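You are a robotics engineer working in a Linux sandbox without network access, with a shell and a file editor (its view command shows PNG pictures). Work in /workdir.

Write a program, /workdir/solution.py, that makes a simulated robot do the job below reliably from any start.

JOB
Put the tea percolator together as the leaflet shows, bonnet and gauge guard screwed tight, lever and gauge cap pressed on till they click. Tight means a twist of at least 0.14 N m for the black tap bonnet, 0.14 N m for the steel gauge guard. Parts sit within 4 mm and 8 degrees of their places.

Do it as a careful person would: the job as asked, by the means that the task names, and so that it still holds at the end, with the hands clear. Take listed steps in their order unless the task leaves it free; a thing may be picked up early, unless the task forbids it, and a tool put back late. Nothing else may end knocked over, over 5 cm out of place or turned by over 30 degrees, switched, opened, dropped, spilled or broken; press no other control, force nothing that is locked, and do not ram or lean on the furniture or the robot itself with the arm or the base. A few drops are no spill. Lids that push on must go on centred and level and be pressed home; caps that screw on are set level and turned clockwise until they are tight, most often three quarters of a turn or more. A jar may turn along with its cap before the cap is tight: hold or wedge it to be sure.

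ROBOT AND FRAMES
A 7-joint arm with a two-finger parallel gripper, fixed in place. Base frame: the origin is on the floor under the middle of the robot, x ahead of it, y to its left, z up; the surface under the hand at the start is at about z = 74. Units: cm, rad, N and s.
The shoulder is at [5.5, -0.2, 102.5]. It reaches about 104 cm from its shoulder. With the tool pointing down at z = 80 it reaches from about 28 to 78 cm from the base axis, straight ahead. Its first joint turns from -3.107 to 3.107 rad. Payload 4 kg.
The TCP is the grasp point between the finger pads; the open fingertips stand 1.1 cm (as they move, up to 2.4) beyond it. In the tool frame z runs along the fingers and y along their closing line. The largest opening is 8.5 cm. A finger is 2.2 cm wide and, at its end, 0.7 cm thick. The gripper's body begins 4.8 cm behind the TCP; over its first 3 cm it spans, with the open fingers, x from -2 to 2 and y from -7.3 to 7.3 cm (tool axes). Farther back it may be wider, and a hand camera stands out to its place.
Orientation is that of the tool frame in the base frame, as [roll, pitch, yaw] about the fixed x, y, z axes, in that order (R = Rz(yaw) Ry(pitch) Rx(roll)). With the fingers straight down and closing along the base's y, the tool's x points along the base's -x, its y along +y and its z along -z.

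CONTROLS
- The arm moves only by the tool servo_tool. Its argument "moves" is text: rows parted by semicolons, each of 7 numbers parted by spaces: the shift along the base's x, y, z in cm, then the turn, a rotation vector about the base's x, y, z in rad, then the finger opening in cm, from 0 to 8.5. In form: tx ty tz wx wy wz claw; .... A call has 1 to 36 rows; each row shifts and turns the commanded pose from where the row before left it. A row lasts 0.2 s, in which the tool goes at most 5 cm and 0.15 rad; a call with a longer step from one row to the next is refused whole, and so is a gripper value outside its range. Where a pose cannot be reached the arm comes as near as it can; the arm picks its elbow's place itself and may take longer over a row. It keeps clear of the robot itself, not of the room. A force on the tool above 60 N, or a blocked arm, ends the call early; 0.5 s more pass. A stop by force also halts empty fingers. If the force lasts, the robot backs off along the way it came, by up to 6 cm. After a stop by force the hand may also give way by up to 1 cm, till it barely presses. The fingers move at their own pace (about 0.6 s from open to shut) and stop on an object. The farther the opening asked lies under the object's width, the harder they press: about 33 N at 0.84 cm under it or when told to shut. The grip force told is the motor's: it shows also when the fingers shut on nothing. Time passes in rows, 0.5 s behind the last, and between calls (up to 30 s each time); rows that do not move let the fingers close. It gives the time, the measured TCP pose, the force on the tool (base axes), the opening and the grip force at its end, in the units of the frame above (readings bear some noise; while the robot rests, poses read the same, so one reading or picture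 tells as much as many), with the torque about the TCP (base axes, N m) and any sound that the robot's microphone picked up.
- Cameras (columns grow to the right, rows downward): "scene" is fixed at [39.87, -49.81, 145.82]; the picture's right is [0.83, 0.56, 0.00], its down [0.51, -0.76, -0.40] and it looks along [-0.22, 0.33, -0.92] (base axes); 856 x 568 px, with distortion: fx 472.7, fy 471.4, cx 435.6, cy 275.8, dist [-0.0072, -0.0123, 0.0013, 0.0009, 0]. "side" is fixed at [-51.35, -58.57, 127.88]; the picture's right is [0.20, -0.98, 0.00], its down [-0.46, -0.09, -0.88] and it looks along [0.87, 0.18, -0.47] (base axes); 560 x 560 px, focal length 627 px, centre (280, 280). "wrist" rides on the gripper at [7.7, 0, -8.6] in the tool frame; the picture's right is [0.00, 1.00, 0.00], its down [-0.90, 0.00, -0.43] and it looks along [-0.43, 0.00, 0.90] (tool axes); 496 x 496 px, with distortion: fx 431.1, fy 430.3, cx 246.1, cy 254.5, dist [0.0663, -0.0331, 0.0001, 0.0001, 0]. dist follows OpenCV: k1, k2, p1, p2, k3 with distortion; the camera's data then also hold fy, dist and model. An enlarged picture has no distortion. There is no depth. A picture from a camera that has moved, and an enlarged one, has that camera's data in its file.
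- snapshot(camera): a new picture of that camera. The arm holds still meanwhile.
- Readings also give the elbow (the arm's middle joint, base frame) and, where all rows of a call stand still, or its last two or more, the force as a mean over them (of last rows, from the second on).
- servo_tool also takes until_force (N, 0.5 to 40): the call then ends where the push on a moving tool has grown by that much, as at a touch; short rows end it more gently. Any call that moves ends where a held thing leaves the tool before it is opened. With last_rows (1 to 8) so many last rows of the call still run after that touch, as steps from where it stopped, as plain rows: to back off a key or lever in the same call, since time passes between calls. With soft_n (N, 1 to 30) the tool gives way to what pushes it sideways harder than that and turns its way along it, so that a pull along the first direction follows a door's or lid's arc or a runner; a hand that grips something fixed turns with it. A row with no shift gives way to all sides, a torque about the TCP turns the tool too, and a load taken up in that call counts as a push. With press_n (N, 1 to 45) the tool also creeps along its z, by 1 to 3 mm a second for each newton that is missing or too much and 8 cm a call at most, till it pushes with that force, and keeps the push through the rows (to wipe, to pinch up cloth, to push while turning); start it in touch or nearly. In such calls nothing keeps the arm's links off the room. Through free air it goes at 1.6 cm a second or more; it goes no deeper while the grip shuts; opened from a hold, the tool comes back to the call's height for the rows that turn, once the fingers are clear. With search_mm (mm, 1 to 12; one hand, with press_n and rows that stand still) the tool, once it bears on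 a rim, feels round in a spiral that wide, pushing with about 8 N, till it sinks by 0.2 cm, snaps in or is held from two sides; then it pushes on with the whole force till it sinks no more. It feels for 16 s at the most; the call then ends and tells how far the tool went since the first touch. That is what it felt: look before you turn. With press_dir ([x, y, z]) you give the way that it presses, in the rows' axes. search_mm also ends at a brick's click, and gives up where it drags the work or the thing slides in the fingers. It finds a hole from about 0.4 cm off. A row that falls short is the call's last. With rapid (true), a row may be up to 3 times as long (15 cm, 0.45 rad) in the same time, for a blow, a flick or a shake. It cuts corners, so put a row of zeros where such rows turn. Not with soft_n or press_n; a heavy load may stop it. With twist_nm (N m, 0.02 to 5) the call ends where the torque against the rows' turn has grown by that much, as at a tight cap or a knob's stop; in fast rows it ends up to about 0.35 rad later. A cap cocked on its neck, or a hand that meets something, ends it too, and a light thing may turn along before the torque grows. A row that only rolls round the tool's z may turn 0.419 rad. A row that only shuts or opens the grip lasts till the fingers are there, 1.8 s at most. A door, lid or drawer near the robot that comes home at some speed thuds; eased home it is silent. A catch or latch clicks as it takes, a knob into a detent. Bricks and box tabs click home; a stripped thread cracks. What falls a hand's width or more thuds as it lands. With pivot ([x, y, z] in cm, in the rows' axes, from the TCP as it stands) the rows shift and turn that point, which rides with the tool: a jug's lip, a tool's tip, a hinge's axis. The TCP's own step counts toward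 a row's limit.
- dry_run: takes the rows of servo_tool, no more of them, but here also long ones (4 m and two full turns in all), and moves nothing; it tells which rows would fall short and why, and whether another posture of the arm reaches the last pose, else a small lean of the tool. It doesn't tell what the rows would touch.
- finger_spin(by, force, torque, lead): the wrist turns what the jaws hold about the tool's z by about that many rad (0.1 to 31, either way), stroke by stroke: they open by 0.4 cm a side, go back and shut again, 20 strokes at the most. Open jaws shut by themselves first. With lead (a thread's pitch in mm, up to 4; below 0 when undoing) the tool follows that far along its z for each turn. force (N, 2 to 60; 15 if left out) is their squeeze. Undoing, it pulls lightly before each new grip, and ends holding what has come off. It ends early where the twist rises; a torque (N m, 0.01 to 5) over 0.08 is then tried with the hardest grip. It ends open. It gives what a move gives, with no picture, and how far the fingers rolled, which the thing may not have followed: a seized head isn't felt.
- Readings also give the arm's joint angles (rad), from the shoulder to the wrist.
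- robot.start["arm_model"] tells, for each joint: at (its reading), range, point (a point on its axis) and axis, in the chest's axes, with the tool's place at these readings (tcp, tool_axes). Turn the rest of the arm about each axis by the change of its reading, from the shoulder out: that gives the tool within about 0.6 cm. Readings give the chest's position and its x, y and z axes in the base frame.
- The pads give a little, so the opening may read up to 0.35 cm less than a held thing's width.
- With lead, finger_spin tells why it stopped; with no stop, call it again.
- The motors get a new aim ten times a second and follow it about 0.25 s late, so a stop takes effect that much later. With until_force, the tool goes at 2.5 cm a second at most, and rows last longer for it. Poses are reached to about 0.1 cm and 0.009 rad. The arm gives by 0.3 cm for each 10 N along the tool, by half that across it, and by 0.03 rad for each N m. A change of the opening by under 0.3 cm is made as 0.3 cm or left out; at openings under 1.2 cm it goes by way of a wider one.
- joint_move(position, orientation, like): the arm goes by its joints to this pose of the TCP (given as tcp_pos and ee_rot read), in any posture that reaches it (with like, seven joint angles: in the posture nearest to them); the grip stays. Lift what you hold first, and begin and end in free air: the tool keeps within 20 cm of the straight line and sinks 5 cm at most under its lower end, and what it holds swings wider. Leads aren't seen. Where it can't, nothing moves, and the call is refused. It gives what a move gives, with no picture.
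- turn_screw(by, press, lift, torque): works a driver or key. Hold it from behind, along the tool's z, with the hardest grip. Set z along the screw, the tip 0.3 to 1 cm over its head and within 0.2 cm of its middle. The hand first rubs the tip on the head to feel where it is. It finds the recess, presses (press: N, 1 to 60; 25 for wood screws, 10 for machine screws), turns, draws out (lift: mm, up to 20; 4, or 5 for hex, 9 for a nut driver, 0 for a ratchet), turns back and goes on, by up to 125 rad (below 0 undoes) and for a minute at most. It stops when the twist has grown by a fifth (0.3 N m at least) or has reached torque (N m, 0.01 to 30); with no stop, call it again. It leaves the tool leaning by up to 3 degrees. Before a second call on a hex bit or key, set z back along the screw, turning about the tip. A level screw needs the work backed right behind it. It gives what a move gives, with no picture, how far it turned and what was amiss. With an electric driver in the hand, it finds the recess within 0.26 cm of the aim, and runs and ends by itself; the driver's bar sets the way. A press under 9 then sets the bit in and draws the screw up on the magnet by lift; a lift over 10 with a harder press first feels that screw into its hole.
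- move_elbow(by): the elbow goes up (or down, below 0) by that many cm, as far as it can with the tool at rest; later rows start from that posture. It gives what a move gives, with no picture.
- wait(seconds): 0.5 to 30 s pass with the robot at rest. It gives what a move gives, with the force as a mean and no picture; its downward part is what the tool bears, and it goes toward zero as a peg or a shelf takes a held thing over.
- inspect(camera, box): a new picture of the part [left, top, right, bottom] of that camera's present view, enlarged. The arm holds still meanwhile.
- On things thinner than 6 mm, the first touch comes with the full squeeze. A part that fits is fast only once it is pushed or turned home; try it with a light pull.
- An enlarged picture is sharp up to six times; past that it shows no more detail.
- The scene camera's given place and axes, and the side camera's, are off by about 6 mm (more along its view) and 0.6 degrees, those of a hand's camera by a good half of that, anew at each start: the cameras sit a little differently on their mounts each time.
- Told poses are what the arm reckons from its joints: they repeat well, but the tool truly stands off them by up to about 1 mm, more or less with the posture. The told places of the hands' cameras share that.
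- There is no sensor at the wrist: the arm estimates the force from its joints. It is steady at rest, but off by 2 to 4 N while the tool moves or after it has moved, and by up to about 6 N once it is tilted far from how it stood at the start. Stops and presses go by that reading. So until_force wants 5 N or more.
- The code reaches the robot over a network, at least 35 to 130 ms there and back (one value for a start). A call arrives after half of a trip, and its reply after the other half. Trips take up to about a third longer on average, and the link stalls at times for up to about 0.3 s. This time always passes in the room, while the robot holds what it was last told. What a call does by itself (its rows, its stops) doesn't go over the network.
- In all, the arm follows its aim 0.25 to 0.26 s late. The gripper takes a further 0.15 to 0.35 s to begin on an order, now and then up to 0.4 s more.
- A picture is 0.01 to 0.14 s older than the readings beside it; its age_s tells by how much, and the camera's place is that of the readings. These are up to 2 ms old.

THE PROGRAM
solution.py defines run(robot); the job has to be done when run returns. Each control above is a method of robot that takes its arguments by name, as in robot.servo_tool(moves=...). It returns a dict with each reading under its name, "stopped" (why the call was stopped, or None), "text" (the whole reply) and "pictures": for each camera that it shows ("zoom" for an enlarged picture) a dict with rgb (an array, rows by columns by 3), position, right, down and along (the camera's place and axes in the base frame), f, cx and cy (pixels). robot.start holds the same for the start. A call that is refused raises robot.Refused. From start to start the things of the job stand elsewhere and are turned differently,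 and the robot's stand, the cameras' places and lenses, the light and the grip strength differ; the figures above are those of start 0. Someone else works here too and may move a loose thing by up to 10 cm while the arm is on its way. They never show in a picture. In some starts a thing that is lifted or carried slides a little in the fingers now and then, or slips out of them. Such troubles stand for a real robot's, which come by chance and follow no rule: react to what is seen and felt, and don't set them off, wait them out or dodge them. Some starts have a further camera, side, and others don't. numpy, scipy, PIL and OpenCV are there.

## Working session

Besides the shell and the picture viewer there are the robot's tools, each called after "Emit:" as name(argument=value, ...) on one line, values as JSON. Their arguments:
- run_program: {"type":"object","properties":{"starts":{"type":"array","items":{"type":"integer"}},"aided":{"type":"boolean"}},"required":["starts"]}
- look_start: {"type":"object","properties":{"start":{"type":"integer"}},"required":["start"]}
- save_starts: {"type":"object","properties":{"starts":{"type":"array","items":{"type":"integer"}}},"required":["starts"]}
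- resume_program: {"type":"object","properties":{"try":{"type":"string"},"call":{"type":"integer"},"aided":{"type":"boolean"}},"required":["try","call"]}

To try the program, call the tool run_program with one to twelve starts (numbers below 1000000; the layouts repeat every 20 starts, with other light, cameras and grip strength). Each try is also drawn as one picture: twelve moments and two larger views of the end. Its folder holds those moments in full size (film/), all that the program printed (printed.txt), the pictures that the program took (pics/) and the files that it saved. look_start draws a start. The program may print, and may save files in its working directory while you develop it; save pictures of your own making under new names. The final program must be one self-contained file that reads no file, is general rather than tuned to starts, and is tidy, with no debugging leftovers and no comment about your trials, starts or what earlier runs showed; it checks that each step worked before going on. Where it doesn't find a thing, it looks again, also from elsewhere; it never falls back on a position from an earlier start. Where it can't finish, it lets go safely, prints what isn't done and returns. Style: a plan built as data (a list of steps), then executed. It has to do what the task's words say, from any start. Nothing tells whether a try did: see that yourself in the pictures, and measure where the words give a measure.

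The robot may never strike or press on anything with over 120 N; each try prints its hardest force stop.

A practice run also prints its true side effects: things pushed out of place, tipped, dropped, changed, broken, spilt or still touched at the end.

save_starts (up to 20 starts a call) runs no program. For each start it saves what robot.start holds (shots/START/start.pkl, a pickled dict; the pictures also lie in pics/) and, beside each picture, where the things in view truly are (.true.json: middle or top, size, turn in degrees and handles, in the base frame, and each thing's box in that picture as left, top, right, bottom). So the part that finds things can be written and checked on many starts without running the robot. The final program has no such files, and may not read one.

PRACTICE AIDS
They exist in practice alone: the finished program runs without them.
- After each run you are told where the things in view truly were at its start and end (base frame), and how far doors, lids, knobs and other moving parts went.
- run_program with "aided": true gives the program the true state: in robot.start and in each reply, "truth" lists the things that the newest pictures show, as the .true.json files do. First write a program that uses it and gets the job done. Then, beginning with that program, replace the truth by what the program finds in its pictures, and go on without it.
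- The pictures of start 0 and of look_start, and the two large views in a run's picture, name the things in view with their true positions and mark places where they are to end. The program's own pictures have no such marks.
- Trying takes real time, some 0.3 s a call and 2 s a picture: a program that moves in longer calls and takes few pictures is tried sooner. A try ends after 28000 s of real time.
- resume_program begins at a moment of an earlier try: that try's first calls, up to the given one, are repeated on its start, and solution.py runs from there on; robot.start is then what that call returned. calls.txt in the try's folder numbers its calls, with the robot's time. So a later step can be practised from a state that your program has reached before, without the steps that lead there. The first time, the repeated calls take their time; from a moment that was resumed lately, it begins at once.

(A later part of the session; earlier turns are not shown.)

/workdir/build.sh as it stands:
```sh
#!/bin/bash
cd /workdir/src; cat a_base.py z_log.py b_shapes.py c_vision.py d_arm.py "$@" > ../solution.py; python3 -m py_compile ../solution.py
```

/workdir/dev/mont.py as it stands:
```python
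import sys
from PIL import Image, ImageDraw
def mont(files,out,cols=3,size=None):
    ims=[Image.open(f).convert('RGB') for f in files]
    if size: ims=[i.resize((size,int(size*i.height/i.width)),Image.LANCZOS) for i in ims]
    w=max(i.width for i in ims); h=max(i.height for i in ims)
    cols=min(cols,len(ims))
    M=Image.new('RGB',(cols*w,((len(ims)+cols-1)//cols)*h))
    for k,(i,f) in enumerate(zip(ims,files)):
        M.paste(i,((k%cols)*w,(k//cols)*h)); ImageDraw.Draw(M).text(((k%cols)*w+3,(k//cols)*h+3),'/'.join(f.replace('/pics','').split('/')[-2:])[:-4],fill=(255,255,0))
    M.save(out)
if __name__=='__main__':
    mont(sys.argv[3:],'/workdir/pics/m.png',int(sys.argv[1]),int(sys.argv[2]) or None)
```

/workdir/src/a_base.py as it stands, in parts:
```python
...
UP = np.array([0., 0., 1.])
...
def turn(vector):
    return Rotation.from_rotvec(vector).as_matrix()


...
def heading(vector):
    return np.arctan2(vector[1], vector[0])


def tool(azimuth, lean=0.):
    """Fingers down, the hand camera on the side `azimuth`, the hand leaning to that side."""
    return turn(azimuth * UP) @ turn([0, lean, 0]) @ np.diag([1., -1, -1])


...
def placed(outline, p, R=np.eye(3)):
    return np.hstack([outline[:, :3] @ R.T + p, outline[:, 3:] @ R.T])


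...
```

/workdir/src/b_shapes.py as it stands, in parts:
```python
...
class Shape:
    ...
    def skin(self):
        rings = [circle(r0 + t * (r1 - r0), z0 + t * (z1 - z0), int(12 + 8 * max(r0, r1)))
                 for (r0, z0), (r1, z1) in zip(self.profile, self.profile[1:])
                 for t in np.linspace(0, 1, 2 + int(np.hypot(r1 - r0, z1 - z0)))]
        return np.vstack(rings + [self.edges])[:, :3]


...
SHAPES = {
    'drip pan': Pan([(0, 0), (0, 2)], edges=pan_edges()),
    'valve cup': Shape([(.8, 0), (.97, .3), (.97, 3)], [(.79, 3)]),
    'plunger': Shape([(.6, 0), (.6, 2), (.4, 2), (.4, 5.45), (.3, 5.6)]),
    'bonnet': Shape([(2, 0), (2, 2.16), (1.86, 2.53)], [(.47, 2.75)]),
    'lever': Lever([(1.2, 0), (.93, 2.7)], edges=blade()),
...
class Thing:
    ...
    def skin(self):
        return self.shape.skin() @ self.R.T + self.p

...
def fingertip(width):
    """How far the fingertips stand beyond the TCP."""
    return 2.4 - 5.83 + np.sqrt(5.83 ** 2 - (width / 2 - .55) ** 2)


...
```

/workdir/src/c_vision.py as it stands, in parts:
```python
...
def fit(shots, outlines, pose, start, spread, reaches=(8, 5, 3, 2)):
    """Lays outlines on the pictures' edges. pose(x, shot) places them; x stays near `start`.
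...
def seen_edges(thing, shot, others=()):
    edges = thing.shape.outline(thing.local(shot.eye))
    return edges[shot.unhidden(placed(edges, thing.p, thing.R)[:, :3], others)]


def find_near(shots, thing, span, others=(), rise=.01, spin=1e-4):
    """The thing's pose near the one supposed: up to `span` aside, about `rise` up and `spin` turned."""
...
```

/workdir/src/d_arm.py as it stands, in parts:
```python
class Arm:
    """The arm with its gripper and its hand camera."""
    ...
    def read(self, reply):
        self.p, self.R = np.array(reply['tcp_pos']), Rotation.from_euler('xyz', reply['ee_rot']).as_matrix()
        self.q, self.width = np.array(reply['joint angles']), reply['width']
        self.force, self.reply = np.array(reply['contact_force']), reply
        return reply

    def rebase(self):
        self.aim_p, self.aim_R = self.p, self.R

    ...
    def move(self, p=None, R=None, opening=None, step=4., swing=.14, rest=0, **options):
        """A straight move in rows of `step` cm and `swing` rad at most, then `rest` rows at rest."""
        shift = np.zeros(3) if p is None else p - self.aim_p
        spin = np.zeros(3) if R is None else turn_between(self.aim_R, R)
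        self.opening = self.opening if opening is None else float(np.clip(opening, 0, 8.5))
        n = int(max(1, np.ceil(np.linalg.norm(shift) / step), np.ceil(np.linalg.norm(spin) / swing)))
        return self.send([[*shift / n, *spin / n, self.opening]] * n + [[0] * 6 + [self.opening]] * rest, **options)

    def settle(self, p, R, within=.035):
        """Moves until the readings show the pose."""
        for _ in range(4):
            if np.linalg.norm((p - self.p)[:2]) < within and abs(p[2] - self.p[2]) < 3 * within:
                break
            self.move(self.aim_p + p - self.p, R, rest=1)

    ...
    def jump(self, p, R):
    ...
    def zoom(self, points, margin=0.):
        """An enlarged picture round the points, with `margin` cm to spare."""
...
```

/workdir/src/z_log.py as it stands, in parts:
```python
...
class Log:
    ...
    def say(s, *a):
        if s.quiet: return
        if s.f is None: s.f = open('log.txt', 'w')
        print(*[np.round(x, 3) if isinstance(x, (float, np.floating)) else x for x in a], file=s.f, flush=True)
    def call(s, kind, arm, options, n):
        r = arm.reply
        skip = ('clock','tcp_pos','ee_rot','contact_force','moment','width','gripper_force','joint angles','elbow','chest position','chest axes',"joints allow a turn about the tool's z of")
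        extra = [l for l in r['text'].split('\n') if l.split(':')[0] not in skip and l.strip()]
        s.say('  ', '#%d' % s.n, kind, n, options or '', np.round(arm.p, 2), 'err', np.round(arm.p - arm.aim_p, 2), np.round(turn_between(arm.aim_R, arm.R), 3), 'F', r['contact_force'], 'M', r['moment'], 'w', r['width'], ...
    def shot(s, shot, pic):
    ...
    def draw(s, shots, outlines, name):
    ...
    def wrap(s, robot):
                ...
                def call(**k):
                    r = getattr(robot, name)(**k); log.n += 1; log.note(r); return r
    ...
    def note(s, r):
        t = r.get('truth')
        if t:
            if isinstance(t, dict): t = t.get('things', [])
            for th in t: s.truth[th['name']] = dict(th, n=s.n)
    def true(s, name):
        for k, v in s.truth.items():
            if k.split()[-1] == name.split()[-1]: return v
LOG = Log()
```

```bash
cd /workdir/runs/008_start1; cut -c1-420 log.txt; ls *.jpg pics/*.png | tr '\n' ' '
```

```text
<class 'list'> ['tea percolator', 'white valve cup', 'brass plunger', 'orange gauge seal', 'clear gauge tube', 'steel riser stem', 'steel tea basket', 'steel basket cover', 'percolator lid', 'grey drip pan', 'black tap bonnet', 'red tap lever', 'steel gauge guard', 'blue gauge cap', 'teal parts tray']
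   #1 servo 6  [ 42.02  18.63 110.18] err [0. 0. 0.] [0. 0. 0.] F [0.1, 0.1, 0.0] M [-0.02, 0.02, 0.0] w 5.04 0.0 q7 2.49 t 2.2 | None ['mean force: [0.02, 0.03, -0.01]']
   #4 servo 6  [ 42.02  18.63 110.18] err [0. 0. 0.] [0. 0. 0.] F [0.0, 0.0, 0.0] M [-0.01, -0.01, -0.01] w 8.51 0.0 q7 2.49 t 4.5 | None ['mean force: [0.03, 0.03, 0.0]']
calib [ 0.088  0.149 -0.197  0.006 -0.005  0.004] 0.402 1.778
   #7 jump 0  [ 44.98  -9.99 112.01] err [-0.02  0.01  0.01] [0.    0.001 0.001] F [1.1, 1.0, 3.1] M [-0.04, 0.26, -0.11] w 8.51 0.1 q7 -1.6 t 18.5
   #9 jump 0  [ 28.47   9.07 108.22] err [-0.03  0.07  0.02] [-0.005 -0.004 -0.002] F [1.3, 1.8, 1.2] M [-0.18, 0.21, 0.02] w 8.51 0.0 q7 -1.94 t 20.6
   #10 servo 4  [28.51  8.99 92.16] err [ 0.01 -0.01 -0.04] [ 0.002  0.004 -0.003] F [-0.1, 0.3, 2.0] M [-0.04, 0.07, 0.08] w 8.51 0.1 q7 -1.95 t 22.1
tap [28.5    8.942 86.2  ] 0.221
gauge [34.584  8.952 85.85 ] 0.52
   #13 servo 4  [ 28.49   8.95 106.01] err [-0.02 -0.04  0.01] [ 0.001 -0.008 -0.002] F [0.8, 0.1, -1.1] M [0.04, 0.24, 0.06] w 3.96 0.0 q7 -1.93 t 23.7
   #14 jump 0  [ 54.52  -9.01 103.96] err [ 0.02 -0.01 -0.04] [ 0.002  0.001 -0.003] F [1.5, 2.1, 1.6] M [-0.22, 0.25, 0.12] w 3.96 0.0 q7 -1.32 t 26.3
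   #15 servo 5  [54.47 -8.98 84.41] err [-0.03  0.02  0.01] [ 0.002 -0.002 -0.003] F [1.6, 1.2, 0.7] M [-0.08, 0.27, 0.01] w 3.96 0.0 q7 -1.3 t 27.8
valve cup [54.5 -9.  74.4] [54.487 -9.052 74.435] 0.96
   #17 servo 2  [54.5  -9.11 79.03] err [ 0.01 -0.06  0.01] [ 0.002 -0.002 -0.003] F [0.6, 1.4, 1.7] M [-0.2, 0.11, 0.03] w 3.96 0.1 q7 -1.28 t 29.0
   #18 servo 2  [54.52 -9.   79.03] err [ 0.05 -0.01  0.02] [-0.    -0.002 -0.002] F [1.3, 1.2, 0.4] M [-0.17, 0.17, 0.02] w 3.96 0.1 q7 -1.28 t 30.0
   #19 servo 2  [54.52 -9.01 79.02] err [0.08 0.04 0.02] [-0.    -0.002 -0.003] F [1.2, 1.2, 0.4] M [-0.16, 0.16, 0.02] w 3.96 0.0 q7 -1.28 t 30.9
   #20 servo 2  [54.38 -9.09 79.03] err [-0.03 -0.    0.03] [-0.    -0.004 -0.003] F [1.4, 0.8, 0.9] M [-0.12, 0.26, 0.04] w 3.96 0.0 q7 -1.28 t 31.9
   #21 servo 2  [54.54 -9.   78.93] err [ 0.02  0.05 -0.06] [-0.    -0.002 -0.003] F [0.2, -0.4, 0.8] M [0.15, 0.06, 0.04] w 3.96 0.0 q7 -1.28 t 32.9
   #22 servo 6  [54.51 -9.04 79.  ] err [-0.01  0.01  0.01] [-0.    -0.004 -0.002] F [0.7, -0.3, 2.6] M [0.16, 0.06, 0.08] w 1.61 6.0 q7 -1.28 t 35.3 | None ['mean force: [0.61, -0.37, 2.27]']
   #23 servo 2  [54.5  -9.01 81.99] err [-0.02  0.04 -0.  ] [-0.    -0.004 -0.002] F [0.9, -0.4, 2.0] M [0.04, 0.21, -0.1] w 1.61 5.5 q7 -1.28 t 36.3
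   #24 servo 7  [ 54.49  -9.05 106.02] err [-0.03  0.    0.02] [-0.    -0.004 -0.003] F [1.0, 0.8, 1.7] M [-0.07, 0.2, -0.03] w 1.61 5.9 q7 -1.33 t 38.4
   #25 jump 0  [ 28.38   8.96 108.23] err [-0.12  0.02  0.03] [ 0.002 -0.004 -0.   ] F [0.3, -1.1, -0.2] M [0.25, 0.16, 0.2] w 1.61 6.1 q7 -1.94 t 41.0
in hand [0.012 0.    4.564] [-0.005  0.01  -0.     0.005] 0.357
   #27 servo 5  [28.45  8.92 91.09] err [-0.05 -0.03 -0.07] [ 0.     0.002 -0.002] F [0.6, -0.1, 0.5] M [0.06, 0.23, 0.08] w 1.61 6.1 q7 -1.95 t 42.7
   #28 servo 2  [28.57  8.91 91.27] err [ 0.02 -0.08  0.03] [ 0.002 -0.004 -0.001] F [-0.5, 1.0, 1.0] M [-0.16, 0.09, 0.08] w 1.61 5.9 q7 -1.95 t 43.7
   #29 servo 2  [28.49  9.04 91.13] err [ 0.01  0.01 -0.  ] [-0.    -0.002 -0.001] F [-0.1, 0.3, 1.0] M [0.03, 0.02, 0.08] w 1.61 6.1 q7 -1.95 t 44.7
   #30 servo 2  [28.45  8.94 91.16] err [-0.04 -0.01 -0.01] [ 0.002 -0.002 -0.001] F [0.4, 0.6, 0.4] M [0.0, 0.09, 0.04] w 1.61 5.9 q7 -1.95 t 45.7
   #31 servo 2  [28.56  8.91 91.15] err [ 0.02 -0.05 -0.02] [ 0.002 -0.002 -0.001] F [0.7, 0.4, 1.4] M [0.01, 0.13, 0.08] w 1.61 6.0 q7 -1.95 t 46.7
   #33 servo 12 {'until_force': 8} [28.52  8.95 88.77] err [-0.02 -0.01  0.05] [-0.    -0.002 -0.001] F [-0.3, 0.6, 3.9] M [-0.09, 0.12, 0.06] w 1.61 6.3 q7 -1.96 t 49.7 | None ['mean force: [-0.37, 0.63, 3.96]']
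foot at [28.527  8.938 84.206]
   #35 servo 5  [28.53  8.94 88.65] err [-0.01 -0.02 -0.07] [-0.    -0.002 -0.001] F [0.8, 0.9, 0.8] M [-0.11, 0.1, 0.16] w 3.47 0.0 q7 -1.96 t 51.8 | None ['mean force: [0.55, 0.88, 1.52]']
   #36 servo 2  [28.51  8.93 94.66] err [-0.03 -0.03 -0.06] [ 0.002 -0.004 -0.   ] F [0.0, 0.5, 0.3] M [-0.02, -0.02, -0.01] w 3.47 0.0 q7 -1.94 t 52.8
TRUE {'name': 'white valve cup', 'centre': [28.5, 9.0, 85.7], 'size': [1.9, 1.9, 3.0], 'yaw': -90.0, 'tilt': 0, 'foot_top_z': [84.2, 87.2], 'n': 37}
   #38 servo 3  [ 28.48   8.94 105.94] err [-0.03  0.01 -0.06] [ 0.002 -0.005 -0.   ] F [1.3, 2.3, 1.0] M [-0.26, 0.22, 0.02] w 2.81 0.0 q7 -1.93 t 54.0
   #39 jump 0  [ 29.48 -10.06 104.03] err [-0.02 -0.06  0.03] [ 0.002 -0.002 -0.001] F [1.7, 0.6, 0.6] M [-0.1, 0.42, 0.09] w 2.81 0.0 q7 -1.16 t 57.1
   #40 servo 5  [29.48 -9.96 86.97] err [-0.02  0.04 -0.03] [ 0.002 -0.    -0.   ] F [1.4, -0.1, 2.4] M [0.02, 0.24, 0.03] w 2.81 0.0 q7 -1.15 t 58.6
plunger [ 29.5 -10.   74.4] [ 29.473 -10.025  74.403] 0.626
   #42 servo 2  [29.39 -9.96 80.8 ] err [-0.08  0.06 -0.  ] [ 0.002 -0.    -0.001] F [1.9, -0.7, 1.1] M [0.2, 0.38, 0.04] w 2.81 0.0 q7 -1.12 t 59.8
   #43 servo 2  [ 29.52 -10.11  80.83] err [-0.04 -0.02  0.03] [-0.    -0.002 -0.001] F [0.8, 0.1, 1.4] M [-0.03, 0.15, 0.03] w 2.81 0.0 q7 -1.12 t 60.7
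   #44 servo 2  [29.55 -9.99 80.72] err [ 0.04  0.01 -0.05] [-0.    -0.002 -0.   ] F [1.2, 0.8, 1.5] M [-0.12, 0.18, 0.02] w 2.81 0.0 q7 -1.12 t 61.7
   #45 servo 2  [29.43 -9.98 80.82] err [-0.    0.06 -0.04] [-0.    -0.002 -0.   ] F [1.5, 1.2, 0.1] M [-0.14, 0.26, -0.04] w 2.81 0.1 q7 -1.12 t 62.7
   #46 servo 2  [ 29.41 -10.1   80.83] err [-0.06 -0.02 -0.01] [-0.    -0.002 -0.001] F [1.1, 1.3, 0.0] M [-0.1, 0.14, 0.08] w 2.81 0.0 q7 -1.12 t 63.6
   #47 servo 6  [ 29.45 -10.11  80.83] err [-0.02 -0.03 -0.01] [-0.    -0.002 -0.001] F [-0.2, 0.6, -0.1] M [-0.1, 0.04, 0.09] w 0.81 37.1 q7 -1.12 t 66.0 | None ['mean force: [-0.03, 0.73, 0.04]']
   #48 servo 2  [ 29.48 -10.05  83.83] err [ 0.01  0.03 -0.01] [-0.    -0.004 -0.   ] F [2.1, -0.6, 1.4] M [0.05, 0.39, 0.0] w 0.81 36.9 q7 -1.13 t 67.0
   #49 servo 6  [ 29.42 -10.1  106.  ] err [-0.05 -0.02  0.  ] [-0.    -0.006 -0.001] F [2.4, 0.1, 1.4] M [0.1, 0.44, -0.01] w 0.81 36.8 q7 -1.17 t 68.8
   #50 jump 0  [ 28.5    8.96 108.16] err [ 0.    0.02 -0.04] [ 0.001 -0.002 -0.   ] F [1.7, 0.7, 2.4] M [0.0, 0.16, 0.07] w 0.81 36.9 q7 -1.94 t 71.8
in hand [-0.085  0.     6.427] [-0.143  0.015  0.245  0.01 ] 0.462
   #52 servo 4  [28.4   8.83 93.84] err [-0.1  -0.03  0.01] [ 0.     0.002 -0.   ] F [0.9, 0.9, 0.6] M [-0.1, 0.24, -0.04] w 0.81 37.0 q7 -1.94 t 73.3
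   #53 servo 2  [28.62  8.89 93.88] err [0.02 0.01 0.07] [ 0.002 -0.002  0.001] F [-0.9, 0.1, 0.1] M [-0.06, 0.03, 0.01] w 0.81 37.1 q7 -1.94 t 74.3
   #54 servo 2  [28.49  8.83 93.76] err [ 0.01 -0.02 -0.  ] [ 0.002 -0.002  0.001] F [0.3, 0.9, 0.1] M [-0.06, 0.14, 0.03] w 0.81 37.4 q7 -1.94 t 75.3
   #56 servo 21 {'until_force': 6} [28.45  8.87 91.4 ] err [-0.03  0.02  2.34] [-0.     0.     0.001] F [1.1, 1.6, 2.4] M [-0.11, 0.14, 0.08] w 0.81 37.1 q7 -1.95 t 78.2 | stopped in row 11: the force on the tool changed by as much as was asked; the commanded pose now lies on the row's line, as far along as the tool got ["stopped in row 11: the force on the tool changed by as much as was asked; the commanded pose now
foot at [28.447  8.955 84.973]
   #58 servo 5  [28.45  8.87 91.41] err [0.   0.   0.01] [ 0.    -0.002 -0.   ] F [1.4, 1.8, 1.9] M [-0.13, 0.12, 0.1] w 2.37 0.0 q7 -1.95 t 80.3 | None ['mean force: [1.43, 1.76, 1.94]']
   #59 servo 2  [28.46  8.87 97.37] err [ 0.01  0.   -0.03] [ 0.002 -0.004 -0.   ] F [1.2, 0.2, 1.3] M [-0.05, 0.24, 0.0] w 2.37 0.1 q7 -1.94 t 81.3
TRUE {'name': 'brass plunger', 'centre': [28.5, 9.0, 87.8], 'size': [1.2, 1.2, 5.6], 'yaw': -90.0, 'tilt': 0, 'foot_top_z': [85.0, 90.6], 'n': 60}
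   #61 servo 3  [ 28.46   8.82 105.98] err [ 0.   -0.05 -0.02] [ 0.002 -0.004 -0.002] F [1.4, 0.6, 1.5] M [0.01, 0.23, -0.1] w 6.05 0.1 q7 -1.93 t 82.5
   #62 jump 0  [ 54.02 -16.55 103.98] err [ 0.02 -0.05 -0.02] [-0.     0.     0.001] F [0.5, 0.4, 0.1] M [-0.04, 0.24, 0.11] w 6.05 0.1 q7 -1.17 t 85.5
   #63 servo 6  [ 54.01 -16.48  83.88] err [ 0.01  0.02 -0.05] [-0.     0.     0.001] F [1.0, 1.5, 0.8] M [-0.2, 0.37, 0.17] w 6.05 0.1 q7 -1.13 t 87.5
bonnet [ 54.  -16.5  74.4] [ 53.979 -16.508  74.428] 0.767
   #65 servo 2  [ 54.   -16.54  77.22] err [ 0.02 -0.03 -0.02] [ 0.    -0.002  0.001] F [0.9, 1.1, 0.5] M [-0.05, 0.19, -0.06] w 6.05 0.1 q7 -1.11 t 88.7
   #66 servo 2  [ 53.95 -16.49  77.27] err [-0.01 -0.01  0.  ] [-0.002 -0.002 -0.   ] F [0.1, 1.0, 0.6] M [-0.09, 0.07, -0.06] w 6.05 0.1 q7 -1.11 t 89.7
   #67 servo 6  [ 53.95 -16.49  77.26] err [-0.01 -0.01 -0.01] [-0.002 -0.002 -0.   ] F [0.0, 0.9, 0.5] M [-0.07, 0.07, -0.06] w 4.0 21.8 q7 -1.11 t 91.9 | None ['mean force: [0.01, 1.0, 0.57]']
   #68 servo 2  [ 53.91 -16.52  80.27] err [-0.05 -0.04  0.  ] [-0.002  0.001 -0.   ] F [0.2, 0.6, 1.0] M [0.01, 0.11, -0.03] w 4.0 21.3 q7 -1.12 t 92.9
   #69 servo 7  [ 53.89 -16.4  106.02] err [-0.07  0.08  0.02] [ 0.     0.001 -0.   ] F [-0.2, 0.5, -0.3] M [-0.01, 0.06, -0.02] w 4.0 21.8 q7 -1.16 t 94.8
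   #70 jump 0  [ 28.5    8.98 108.27] err [0.   0.04 0.07] [ 0.     0.002 -0.   ] F [1.2, 0.3, -0.7] M [0.0, 0.13, 0.08] w 4.0 21.4 q7 -1.94 t 97.9
in hand [0.012 0.    2.832] [ 0.063  0.001 -0.088  0.008] 0.674
   #72 servo 4  [28.47  8.89 92.48] err [-0.03 -0.06  0.05] [ 0.002  0.002 -0.001] F [1.8, 1.0, 1.1] M [-0.13, 0.29, 0.04] w 4.0 21.1 q7 -1.94 t 99.4
   #73 servo 2  [28.5   9.01 92.38] err [-0.03 -0.01 -0.  ] [ 0.     0.004 -0.001] F [1.4, 0.7, 0.8] M [-0.02, 0.26, 0.13] w 4.0 21.3 q7 -1.95 t 100.5
   #74 servo 2  [28.5   9.01 92.38] err [-0.03  0.05 -0.06] [ 0.     0.004 -0.001] F [1.2, 0.7, 0.8] M [-0.02, 0.22, 0.12] w 4.0 21.4 q7 -1.95 t 101.5
   #75 servo 2  [28.48  8.9  92.47] err [-0.05 -0.01 -0.02] [ 0.     0.002 -0.001] F [0.9, 1.1, 0.5] M [0.0, 0.16, 0.06] w 4.0 21.4 q7 -1.94 t 102.4
   #76 servo 2  [28.47  8.9  92.47] err [-0.08 -0.06  0.02] [ 0.     0.004 -0.001] F [0.9, 1.1, 0.3] M [-0.02, 0.16, 0.06] w 4.0 21.2 q7 -1.94 t 103.4
   #78 servo 24 {'until_force': 7} [28.48  8.97 88.64] err [-0.07  0.01  1.59] [ 0.     0.004 -0.001] F [-0.7, 0.2, 0.7] M [0.02, 0.03, 0.07] w 4.0 21.7 q7 -1.96 t 107.5 | stopped in row 17: the force on the tool changed by as much as was asked; the commanded pose now lies on the row's line, as far along as the tool got ["stopped in row 17: the force on the tool changed by as much as was asked; the commanded pose now
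foot at [28.47   8.958 85.808]
   #80 spin 0  [28.48  8.93 88.47] err [ 0.   -0.04 -0.17] [0.001 0.004 0.286] F [1.5, 1.4, 1.1] M [-0.15, 0.16, 0.03] w 6.0 0.1 q7 -1.66 t 139.8 | None ['mean force: [1.52, 1.36, 1.08]', 'fingers rolled: 6.004', 'strokes: 3']
TRUE {'name': 'black tap bonnet', 'centre': [28.5, 8.9, 87.0], 'size': [4.0, 4.0, 2.8], 'yaw': -72.0, 'tilt': 0, 'foot_top_z': [85.6, 88.4], 'n': 81}
   #82 spin 0  [28.44  8.9  88.34] err [-0.04 -0.03 -0.13] [ 0.003 -0.005  0.279] F [-0.4, 1.1, 1.8] M [-0.18, 0.1, 0.11] w 6.0 0.0 q7 -1.38 t 173.2 | None ['mean force: [0.32, 1.7, 1.64]', 'fingers rolled: 6.004', 'strokes: 3']
TRUE {'name': 'black tap bonnet', 'centre': [28.5, 8.9, 86.8], 'size': [4.0, 4.0, 2.8], 'yaw': -56.0, 'tilt': 0, 'foot_top_z': [85.4, 88.2], 'n': 83}
   #84 servo 5  [28.44  8.9  88.34] err [0. 0. 0.] [0. 0. 0.] F [-0.4, 1.0, 1.9] M [-0.16, 0.1, 0.11] w 5.47 0.0 q7 -1.38 t 175.1 | None ['mean force: [-0.32, 1.12, 1.89]']
   #85 servo 2  [28.34  8.89 94.36] err [-0.1  -0.01  0.02] [ 0.002 -0.003 -0.   ] F [0.7, -0.2, 2.1] M [0.02, 0.24, -0.11] w 5.47 0.1 q7 -1.37 t 176.1
TRUE {'name': 'black tap bonnet', 'centre': [28.5, 8.9, 86.8], 'size': [4.0, 4.0, 2.8], 'yaw': -56.0, 'tilt': 0, 'foot_top_z': [85.4, 88.2], 'n': 86}
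o006_calib.jpg o016_valve_cup.jpg o026_held.jpg o041_plunger.jpg o051_held.jpg o064_bonnet.jpg o071_held.jpg pics/000_scene.png pics/000_side.png pics/000_wrist.png pics/002_zoom.png pics/003_zoom.png pics/005_zoom.png pics/006_zoom.png pics/009_wrist.png pics/012_zoom.png pics/013_zoom.png pics/018_zoom.png pics/031_zoom.png pics/038_zoom.png pics/040_zoom.png pics/044_zoom.png pics/049_zoom.png pics/061_zoom.png pics/066_zoom.png pics/068_zoom.png pics/072_zoom.png pics/077_zoom.png pics/086_zoom.png pics/093_zoom.png pics/095_zoom.png pics/098_zoom.png pics/101_zoom.png pics/104_zoom.png 
```

```bash
cd /workdir/runs/008_start1; python3 ../../dev/mont.py 5 400 o016*.jpg o026*.jpg pics/038_zoom.png pics/044_zoom.png o041*.jpg o051*.jpg pics/066_zoom.png pics/068_zoom.png pics/072_zoom.png o064*.jpg o071*.jpg pics/093_zoom.png pics/095_zoom.png pics/101_zoom.png pics/104_zoom.png; tail -5 calls.txt; sed -n 8,12p calls.txt
```

```text
82 173.2 s finger_spin
83 173.3 s inspect
84 175.1 s servo_tool
85 176.1 s servo_tool
86 176.1 s inspect
8 18.6 s snapshot
9 20.6 s joint_move
10 22.1 s servo_tool
11 22.2 s inspect
12 22.3 s inspect
```

View /workdir/pics/m.png

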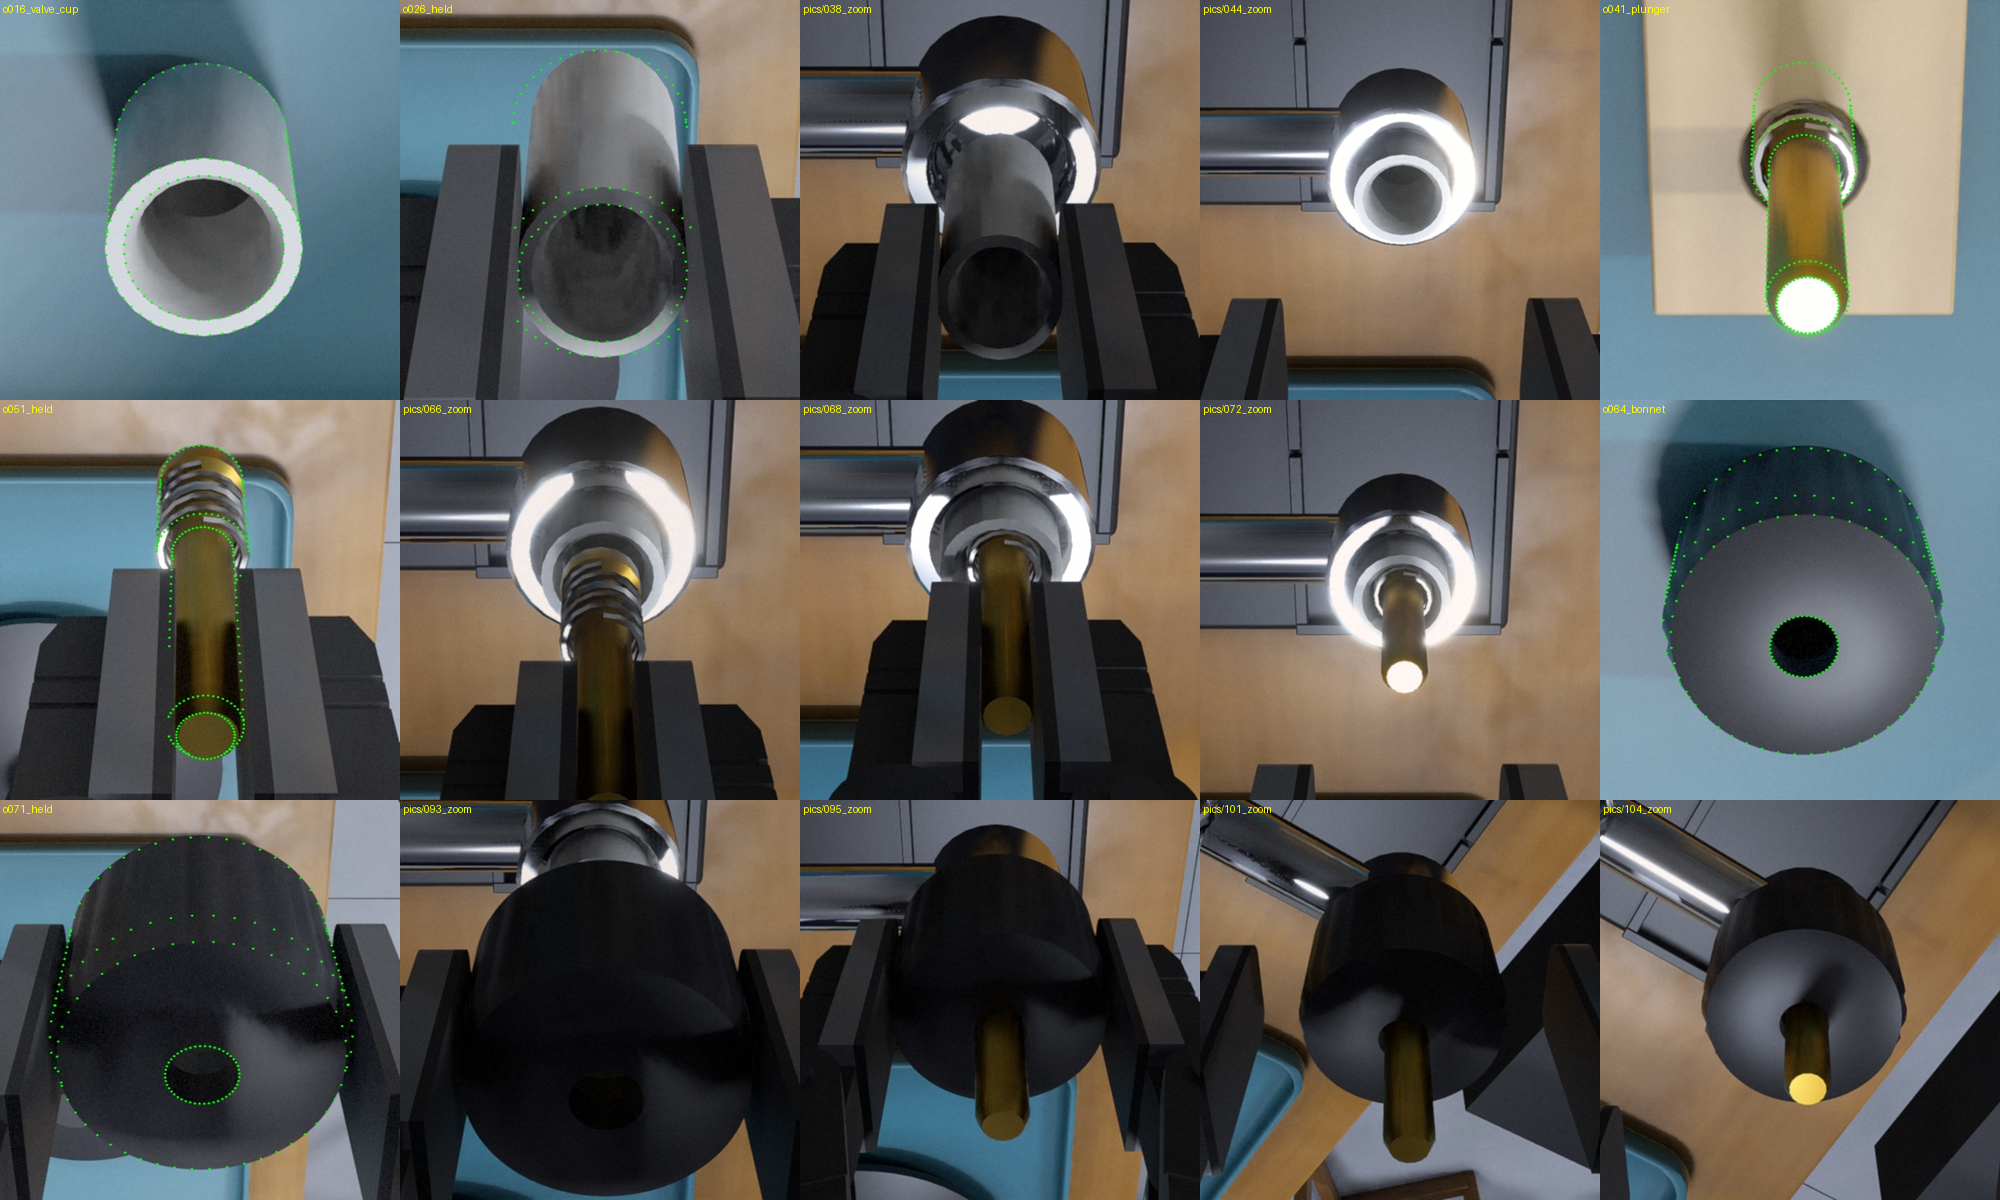

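```bash
cd /workdir/src; cat > e_common.py <<'E'

def true_thing(name):
    t = LOG.true(name)
    return Thing(SHAPES[name], np.r_[t['centre'][:2], t['foot_top_z'][0]], turn(np.radians(t['yaw'] + 90) * UP))
d = np.radians
def resume(robot, start=1):
    global a, tap, gauge, ob, Rb, rob
    import json
    now = dict(robot.start); st = pickle.load(open(f'/workdir/shots/{start}/start.pkl', 'rb')); LOG.say(list(now))
    LOG.note({'truth': json.load(open(f'/workdir/shots/{start}/pics/000_scene.true.json'))})
    rob = LOG.wrap(robot); type(rob).start = st
    a = Arm(rob); a.read(now); a.rebase(); a.opening = a.width
    x = np.array([0.088, 0.149, -0.197, 0.006, -0.005, 0.004]); a.eye, a.axes = turn(-x[3:]) @ (a.eye - x[:3]), turn(-x[3:]) @ a.axes
    tap = np.array([28.48, 8.94, 86.2]); gauge = np.array([34.58, 8.95, 85.85]); ob = np.array([46.24, 8.98, 74]); Rb = turn(np.pi * UP)
def pick(name, tipz, width, paz, squeeze=.5):
    th = true_thing(name); Rp = tool(paz); top = th.p + th.shape.height * UP
    a.move(np.r_[a.p[:2], 108], opening=min(width + 2, 8.5)); a.jump(np.r_[top[:2], 106], Rp); a.move(top + 7 * UP)
    sh = a.zoom(th.skin(), .7); th2, s = find_near([sh], th, .6); LOG.say(name, th.p, th2.p, s)
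    LOG.draw([sh], [placed(seen_edges(th2, sh), th2.p, th2.R)], name); th = th2
    g = th.p + (tipz + fingertip(width)) * UP
    a.move(g); a.move(opening=width - squeeze, rest=5)
    loc = (th.p - a.p) @ a.R; loc[1] = 0; Rl = a.R.T @ th.R; inhand(th, loc, Rl)
    a.move(a.aim_p + 3 * UP, step=1.5); a.move(np.r_[a.aim_p[:2], 104 + loc[2]]); return th, loc, Rl
def inhand(th, loc, Rl):
    held = Thing(th.shape, a.p + a.R @ loc, a.R @ Rl); sh = a.zoom(held.skin(), .5)
    pose = lambda x, _=None: (held.p + a.R @ x[:3], turn(a.R[:, 1] * x[3]) @ held.R)
    x, s = fit([sh], lambda x, shot: seen_edges(Thing(th.shape, *pose(x)), shot), pose, np.zeros(4), (.2, .03, .2, .02), (10, 6, 3, 2))
    LOG.say('in hand', loc, x, s); h = Thing(th.shape, *pose(x)); LOG.draw([sh], [placed(seen_edges(h, sh), h.p, h.R)], 'held')
def insert(R, loc, site, entry, lowest, force=8, **k):
    g = np.r_[site[:2], entry + .4] - R @ loc
    a.move(g, R); a.settle(g, R, .06); a.zoom(np.r_[site[:2], entry + 1], 3)
    a.move(a.aim_p + (lowest - entry - .4) * UP, step=.25, until_force=force, rest=2)
    LOG.say('foot at', a.p + a.R @ loc); a.zoom(np.r_[site[:2], entry + 1], 3)
def leave(name, width, site):
    a.move(opening=width + 1.5, rest=4); a.move(a.aim_p + 6 * UP); a.zoom(site + UP, 4); LOG.say('TRUE', LOG.true(name))
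def spin(**k):
    a.read(rob.finger_spin(**k)); LOG.call('spin', a, k, 0); a.rebase(); a.opening = a.width
def tr(name, site):
    a.zoom(site, 4); t = LOG.true(name); LOG.say('TRUE', name, t['centre'], t['yaw'], t['tilt'], t['foot_top_z'], 'tool az', np.degrees(heading(a.R[:, 0])))
E
cat > e_exp2.py <<'E'
def run(robot):
    resume(robot)
    a.move(a.aim_p - 6 * UP)
    spin(by=12, force=20, torque=.16, lead=2); tr('bonnet', tap)
    for tq in (.1, .2, .3, .45, .7, 1., 1.5):
        a.move(R=tool(d(-60)), opening=5, swing=.4); a.move(opening=0, rest=4)
        a.move(R=turn(-.9 * UP) @ a.aim_R, swing=.03, twist_nm=tq); a.move(rest=2); tr('bonnet', tap); LOG.say(LOG.true('percolator')); a.move(opening=5, rest=4); tr('bonnet', tap)
    LOG.say('real', time.time() - LOG.t0)
E
python3 - <<'E'
import re
s=open('/workdir/src/z_log.py').read()
s=s.replace("if l.split(':')[0] not in skip and l.strip()]","if l.split(':')[0] not in skip and l.strip() and l != r['stopped']]")
s=s.replace("*(['|', r['stopped'], extra]","*(['|', str(r['stopped']).split('; the commanded pose')[0], extra]")
open('/workdir/src/z_log.py','w').write(s)
E
../build.sh e_common.py e_exp2.py
```

```text
(no output)
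```

Emit:
resume_program(try="runs/008_start1", call=85, aided=true)

```text
start 1: the program ran to its end; ended at 284 s after 52 calls; force stops 0; side effects: none; picture: runs/009_start1/film.png
truly, at the start (base frame, cm): tea percolator middle [39.5, 9.0, 85.2], turned -90.0 degrees; white valve cup middle [54.5, -9.0, 75.9], turned -90.0 degrees; brass plunger middle [29.5, -10.0, 77.2], turned -90.0 degrees; orange gauge seal middle [54.2, -29.3, 75.2], turned -90.0 degrees; clear gauge tube middle [29.5, -16.0, 78.7], turned -90.0 degrees; steel riser stem middle [29.8, -27.0, 80.8], turned -90.0 degrees; steel tea basket middle [52.5, 44.0, 76.4], turned -90.0 degrees; steel basket cover middle [52.5, 30.0, 75.7], turned -90.0 degrees; percolator lid middle [35.0, 37.0, 76.8], turned -90.0 degrees; grey drip pan middle [44.0, -13.5, 75.4], turned -90.0 degrees; black tap bonnet middle [54.0, -16.5, 75.8], turned -90.0 degrees; red tap lever middle [54.2, -23.0, 77.5], turned -90.0 degrees; steel gauge guard middle [37.5, -22.5, 78.9], turned -90.0 degrees; blue gauge cap middle [37.5, -29.2, 75.9], turned -90.0 degrees; teal parts tray middle [42.0, 37.0, 74.7], turned -90.0 degrees
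truly, at the end (base frame, cm): tea percolator middle [39.4, 9.0, 85.2], turned -91.0 degrees; white valve cup middle [28.5, 9.0, 85.7], turned -91.0 degrees; brass plunger middle [28.4, 9.1, 87.8], turned -90.0 degrees; orange gauge seal middle [54.2, -29.3, 75.2], turned -90.0 degrees; clear gauge tube middle [29.5, -16.0, 78.7], turned -90.0 degrees; steel riser stem middle [29.8, -27.0, 80.8], turned -90.0 degrees; steel tea basket middle [52.5, 44.0, 76.4], turned -90.0 degrees; steel basket cover middle [52.5, 30.0, 75.7], turned -90.0 degrees; percolator lid middle [35.0, 37.0, 76.8], turned -90.0 degrees; grey drip pan middle [44.0, -13.5, 75.4], turned -90.0 degrees; black tap bonnet middle [28.4, 9.1, 86.6], turned -90.0 degrees; red tap lever middle [54.2, -23.0, 77.5], turned -90.0 degrees; steel gauge guard middle [37.5, -22.5, 78.9], turned -90.0 degrees; blue gauge cap middle [37.5, -29.2, 75.9], turned -90.0 degrees; teal parts tray middle [42.0, -19.0, 75.1], turned -90.0 degrees; teal parts tray middle [42.0, 37.0, 74.7], turned -90.0 degrees
```

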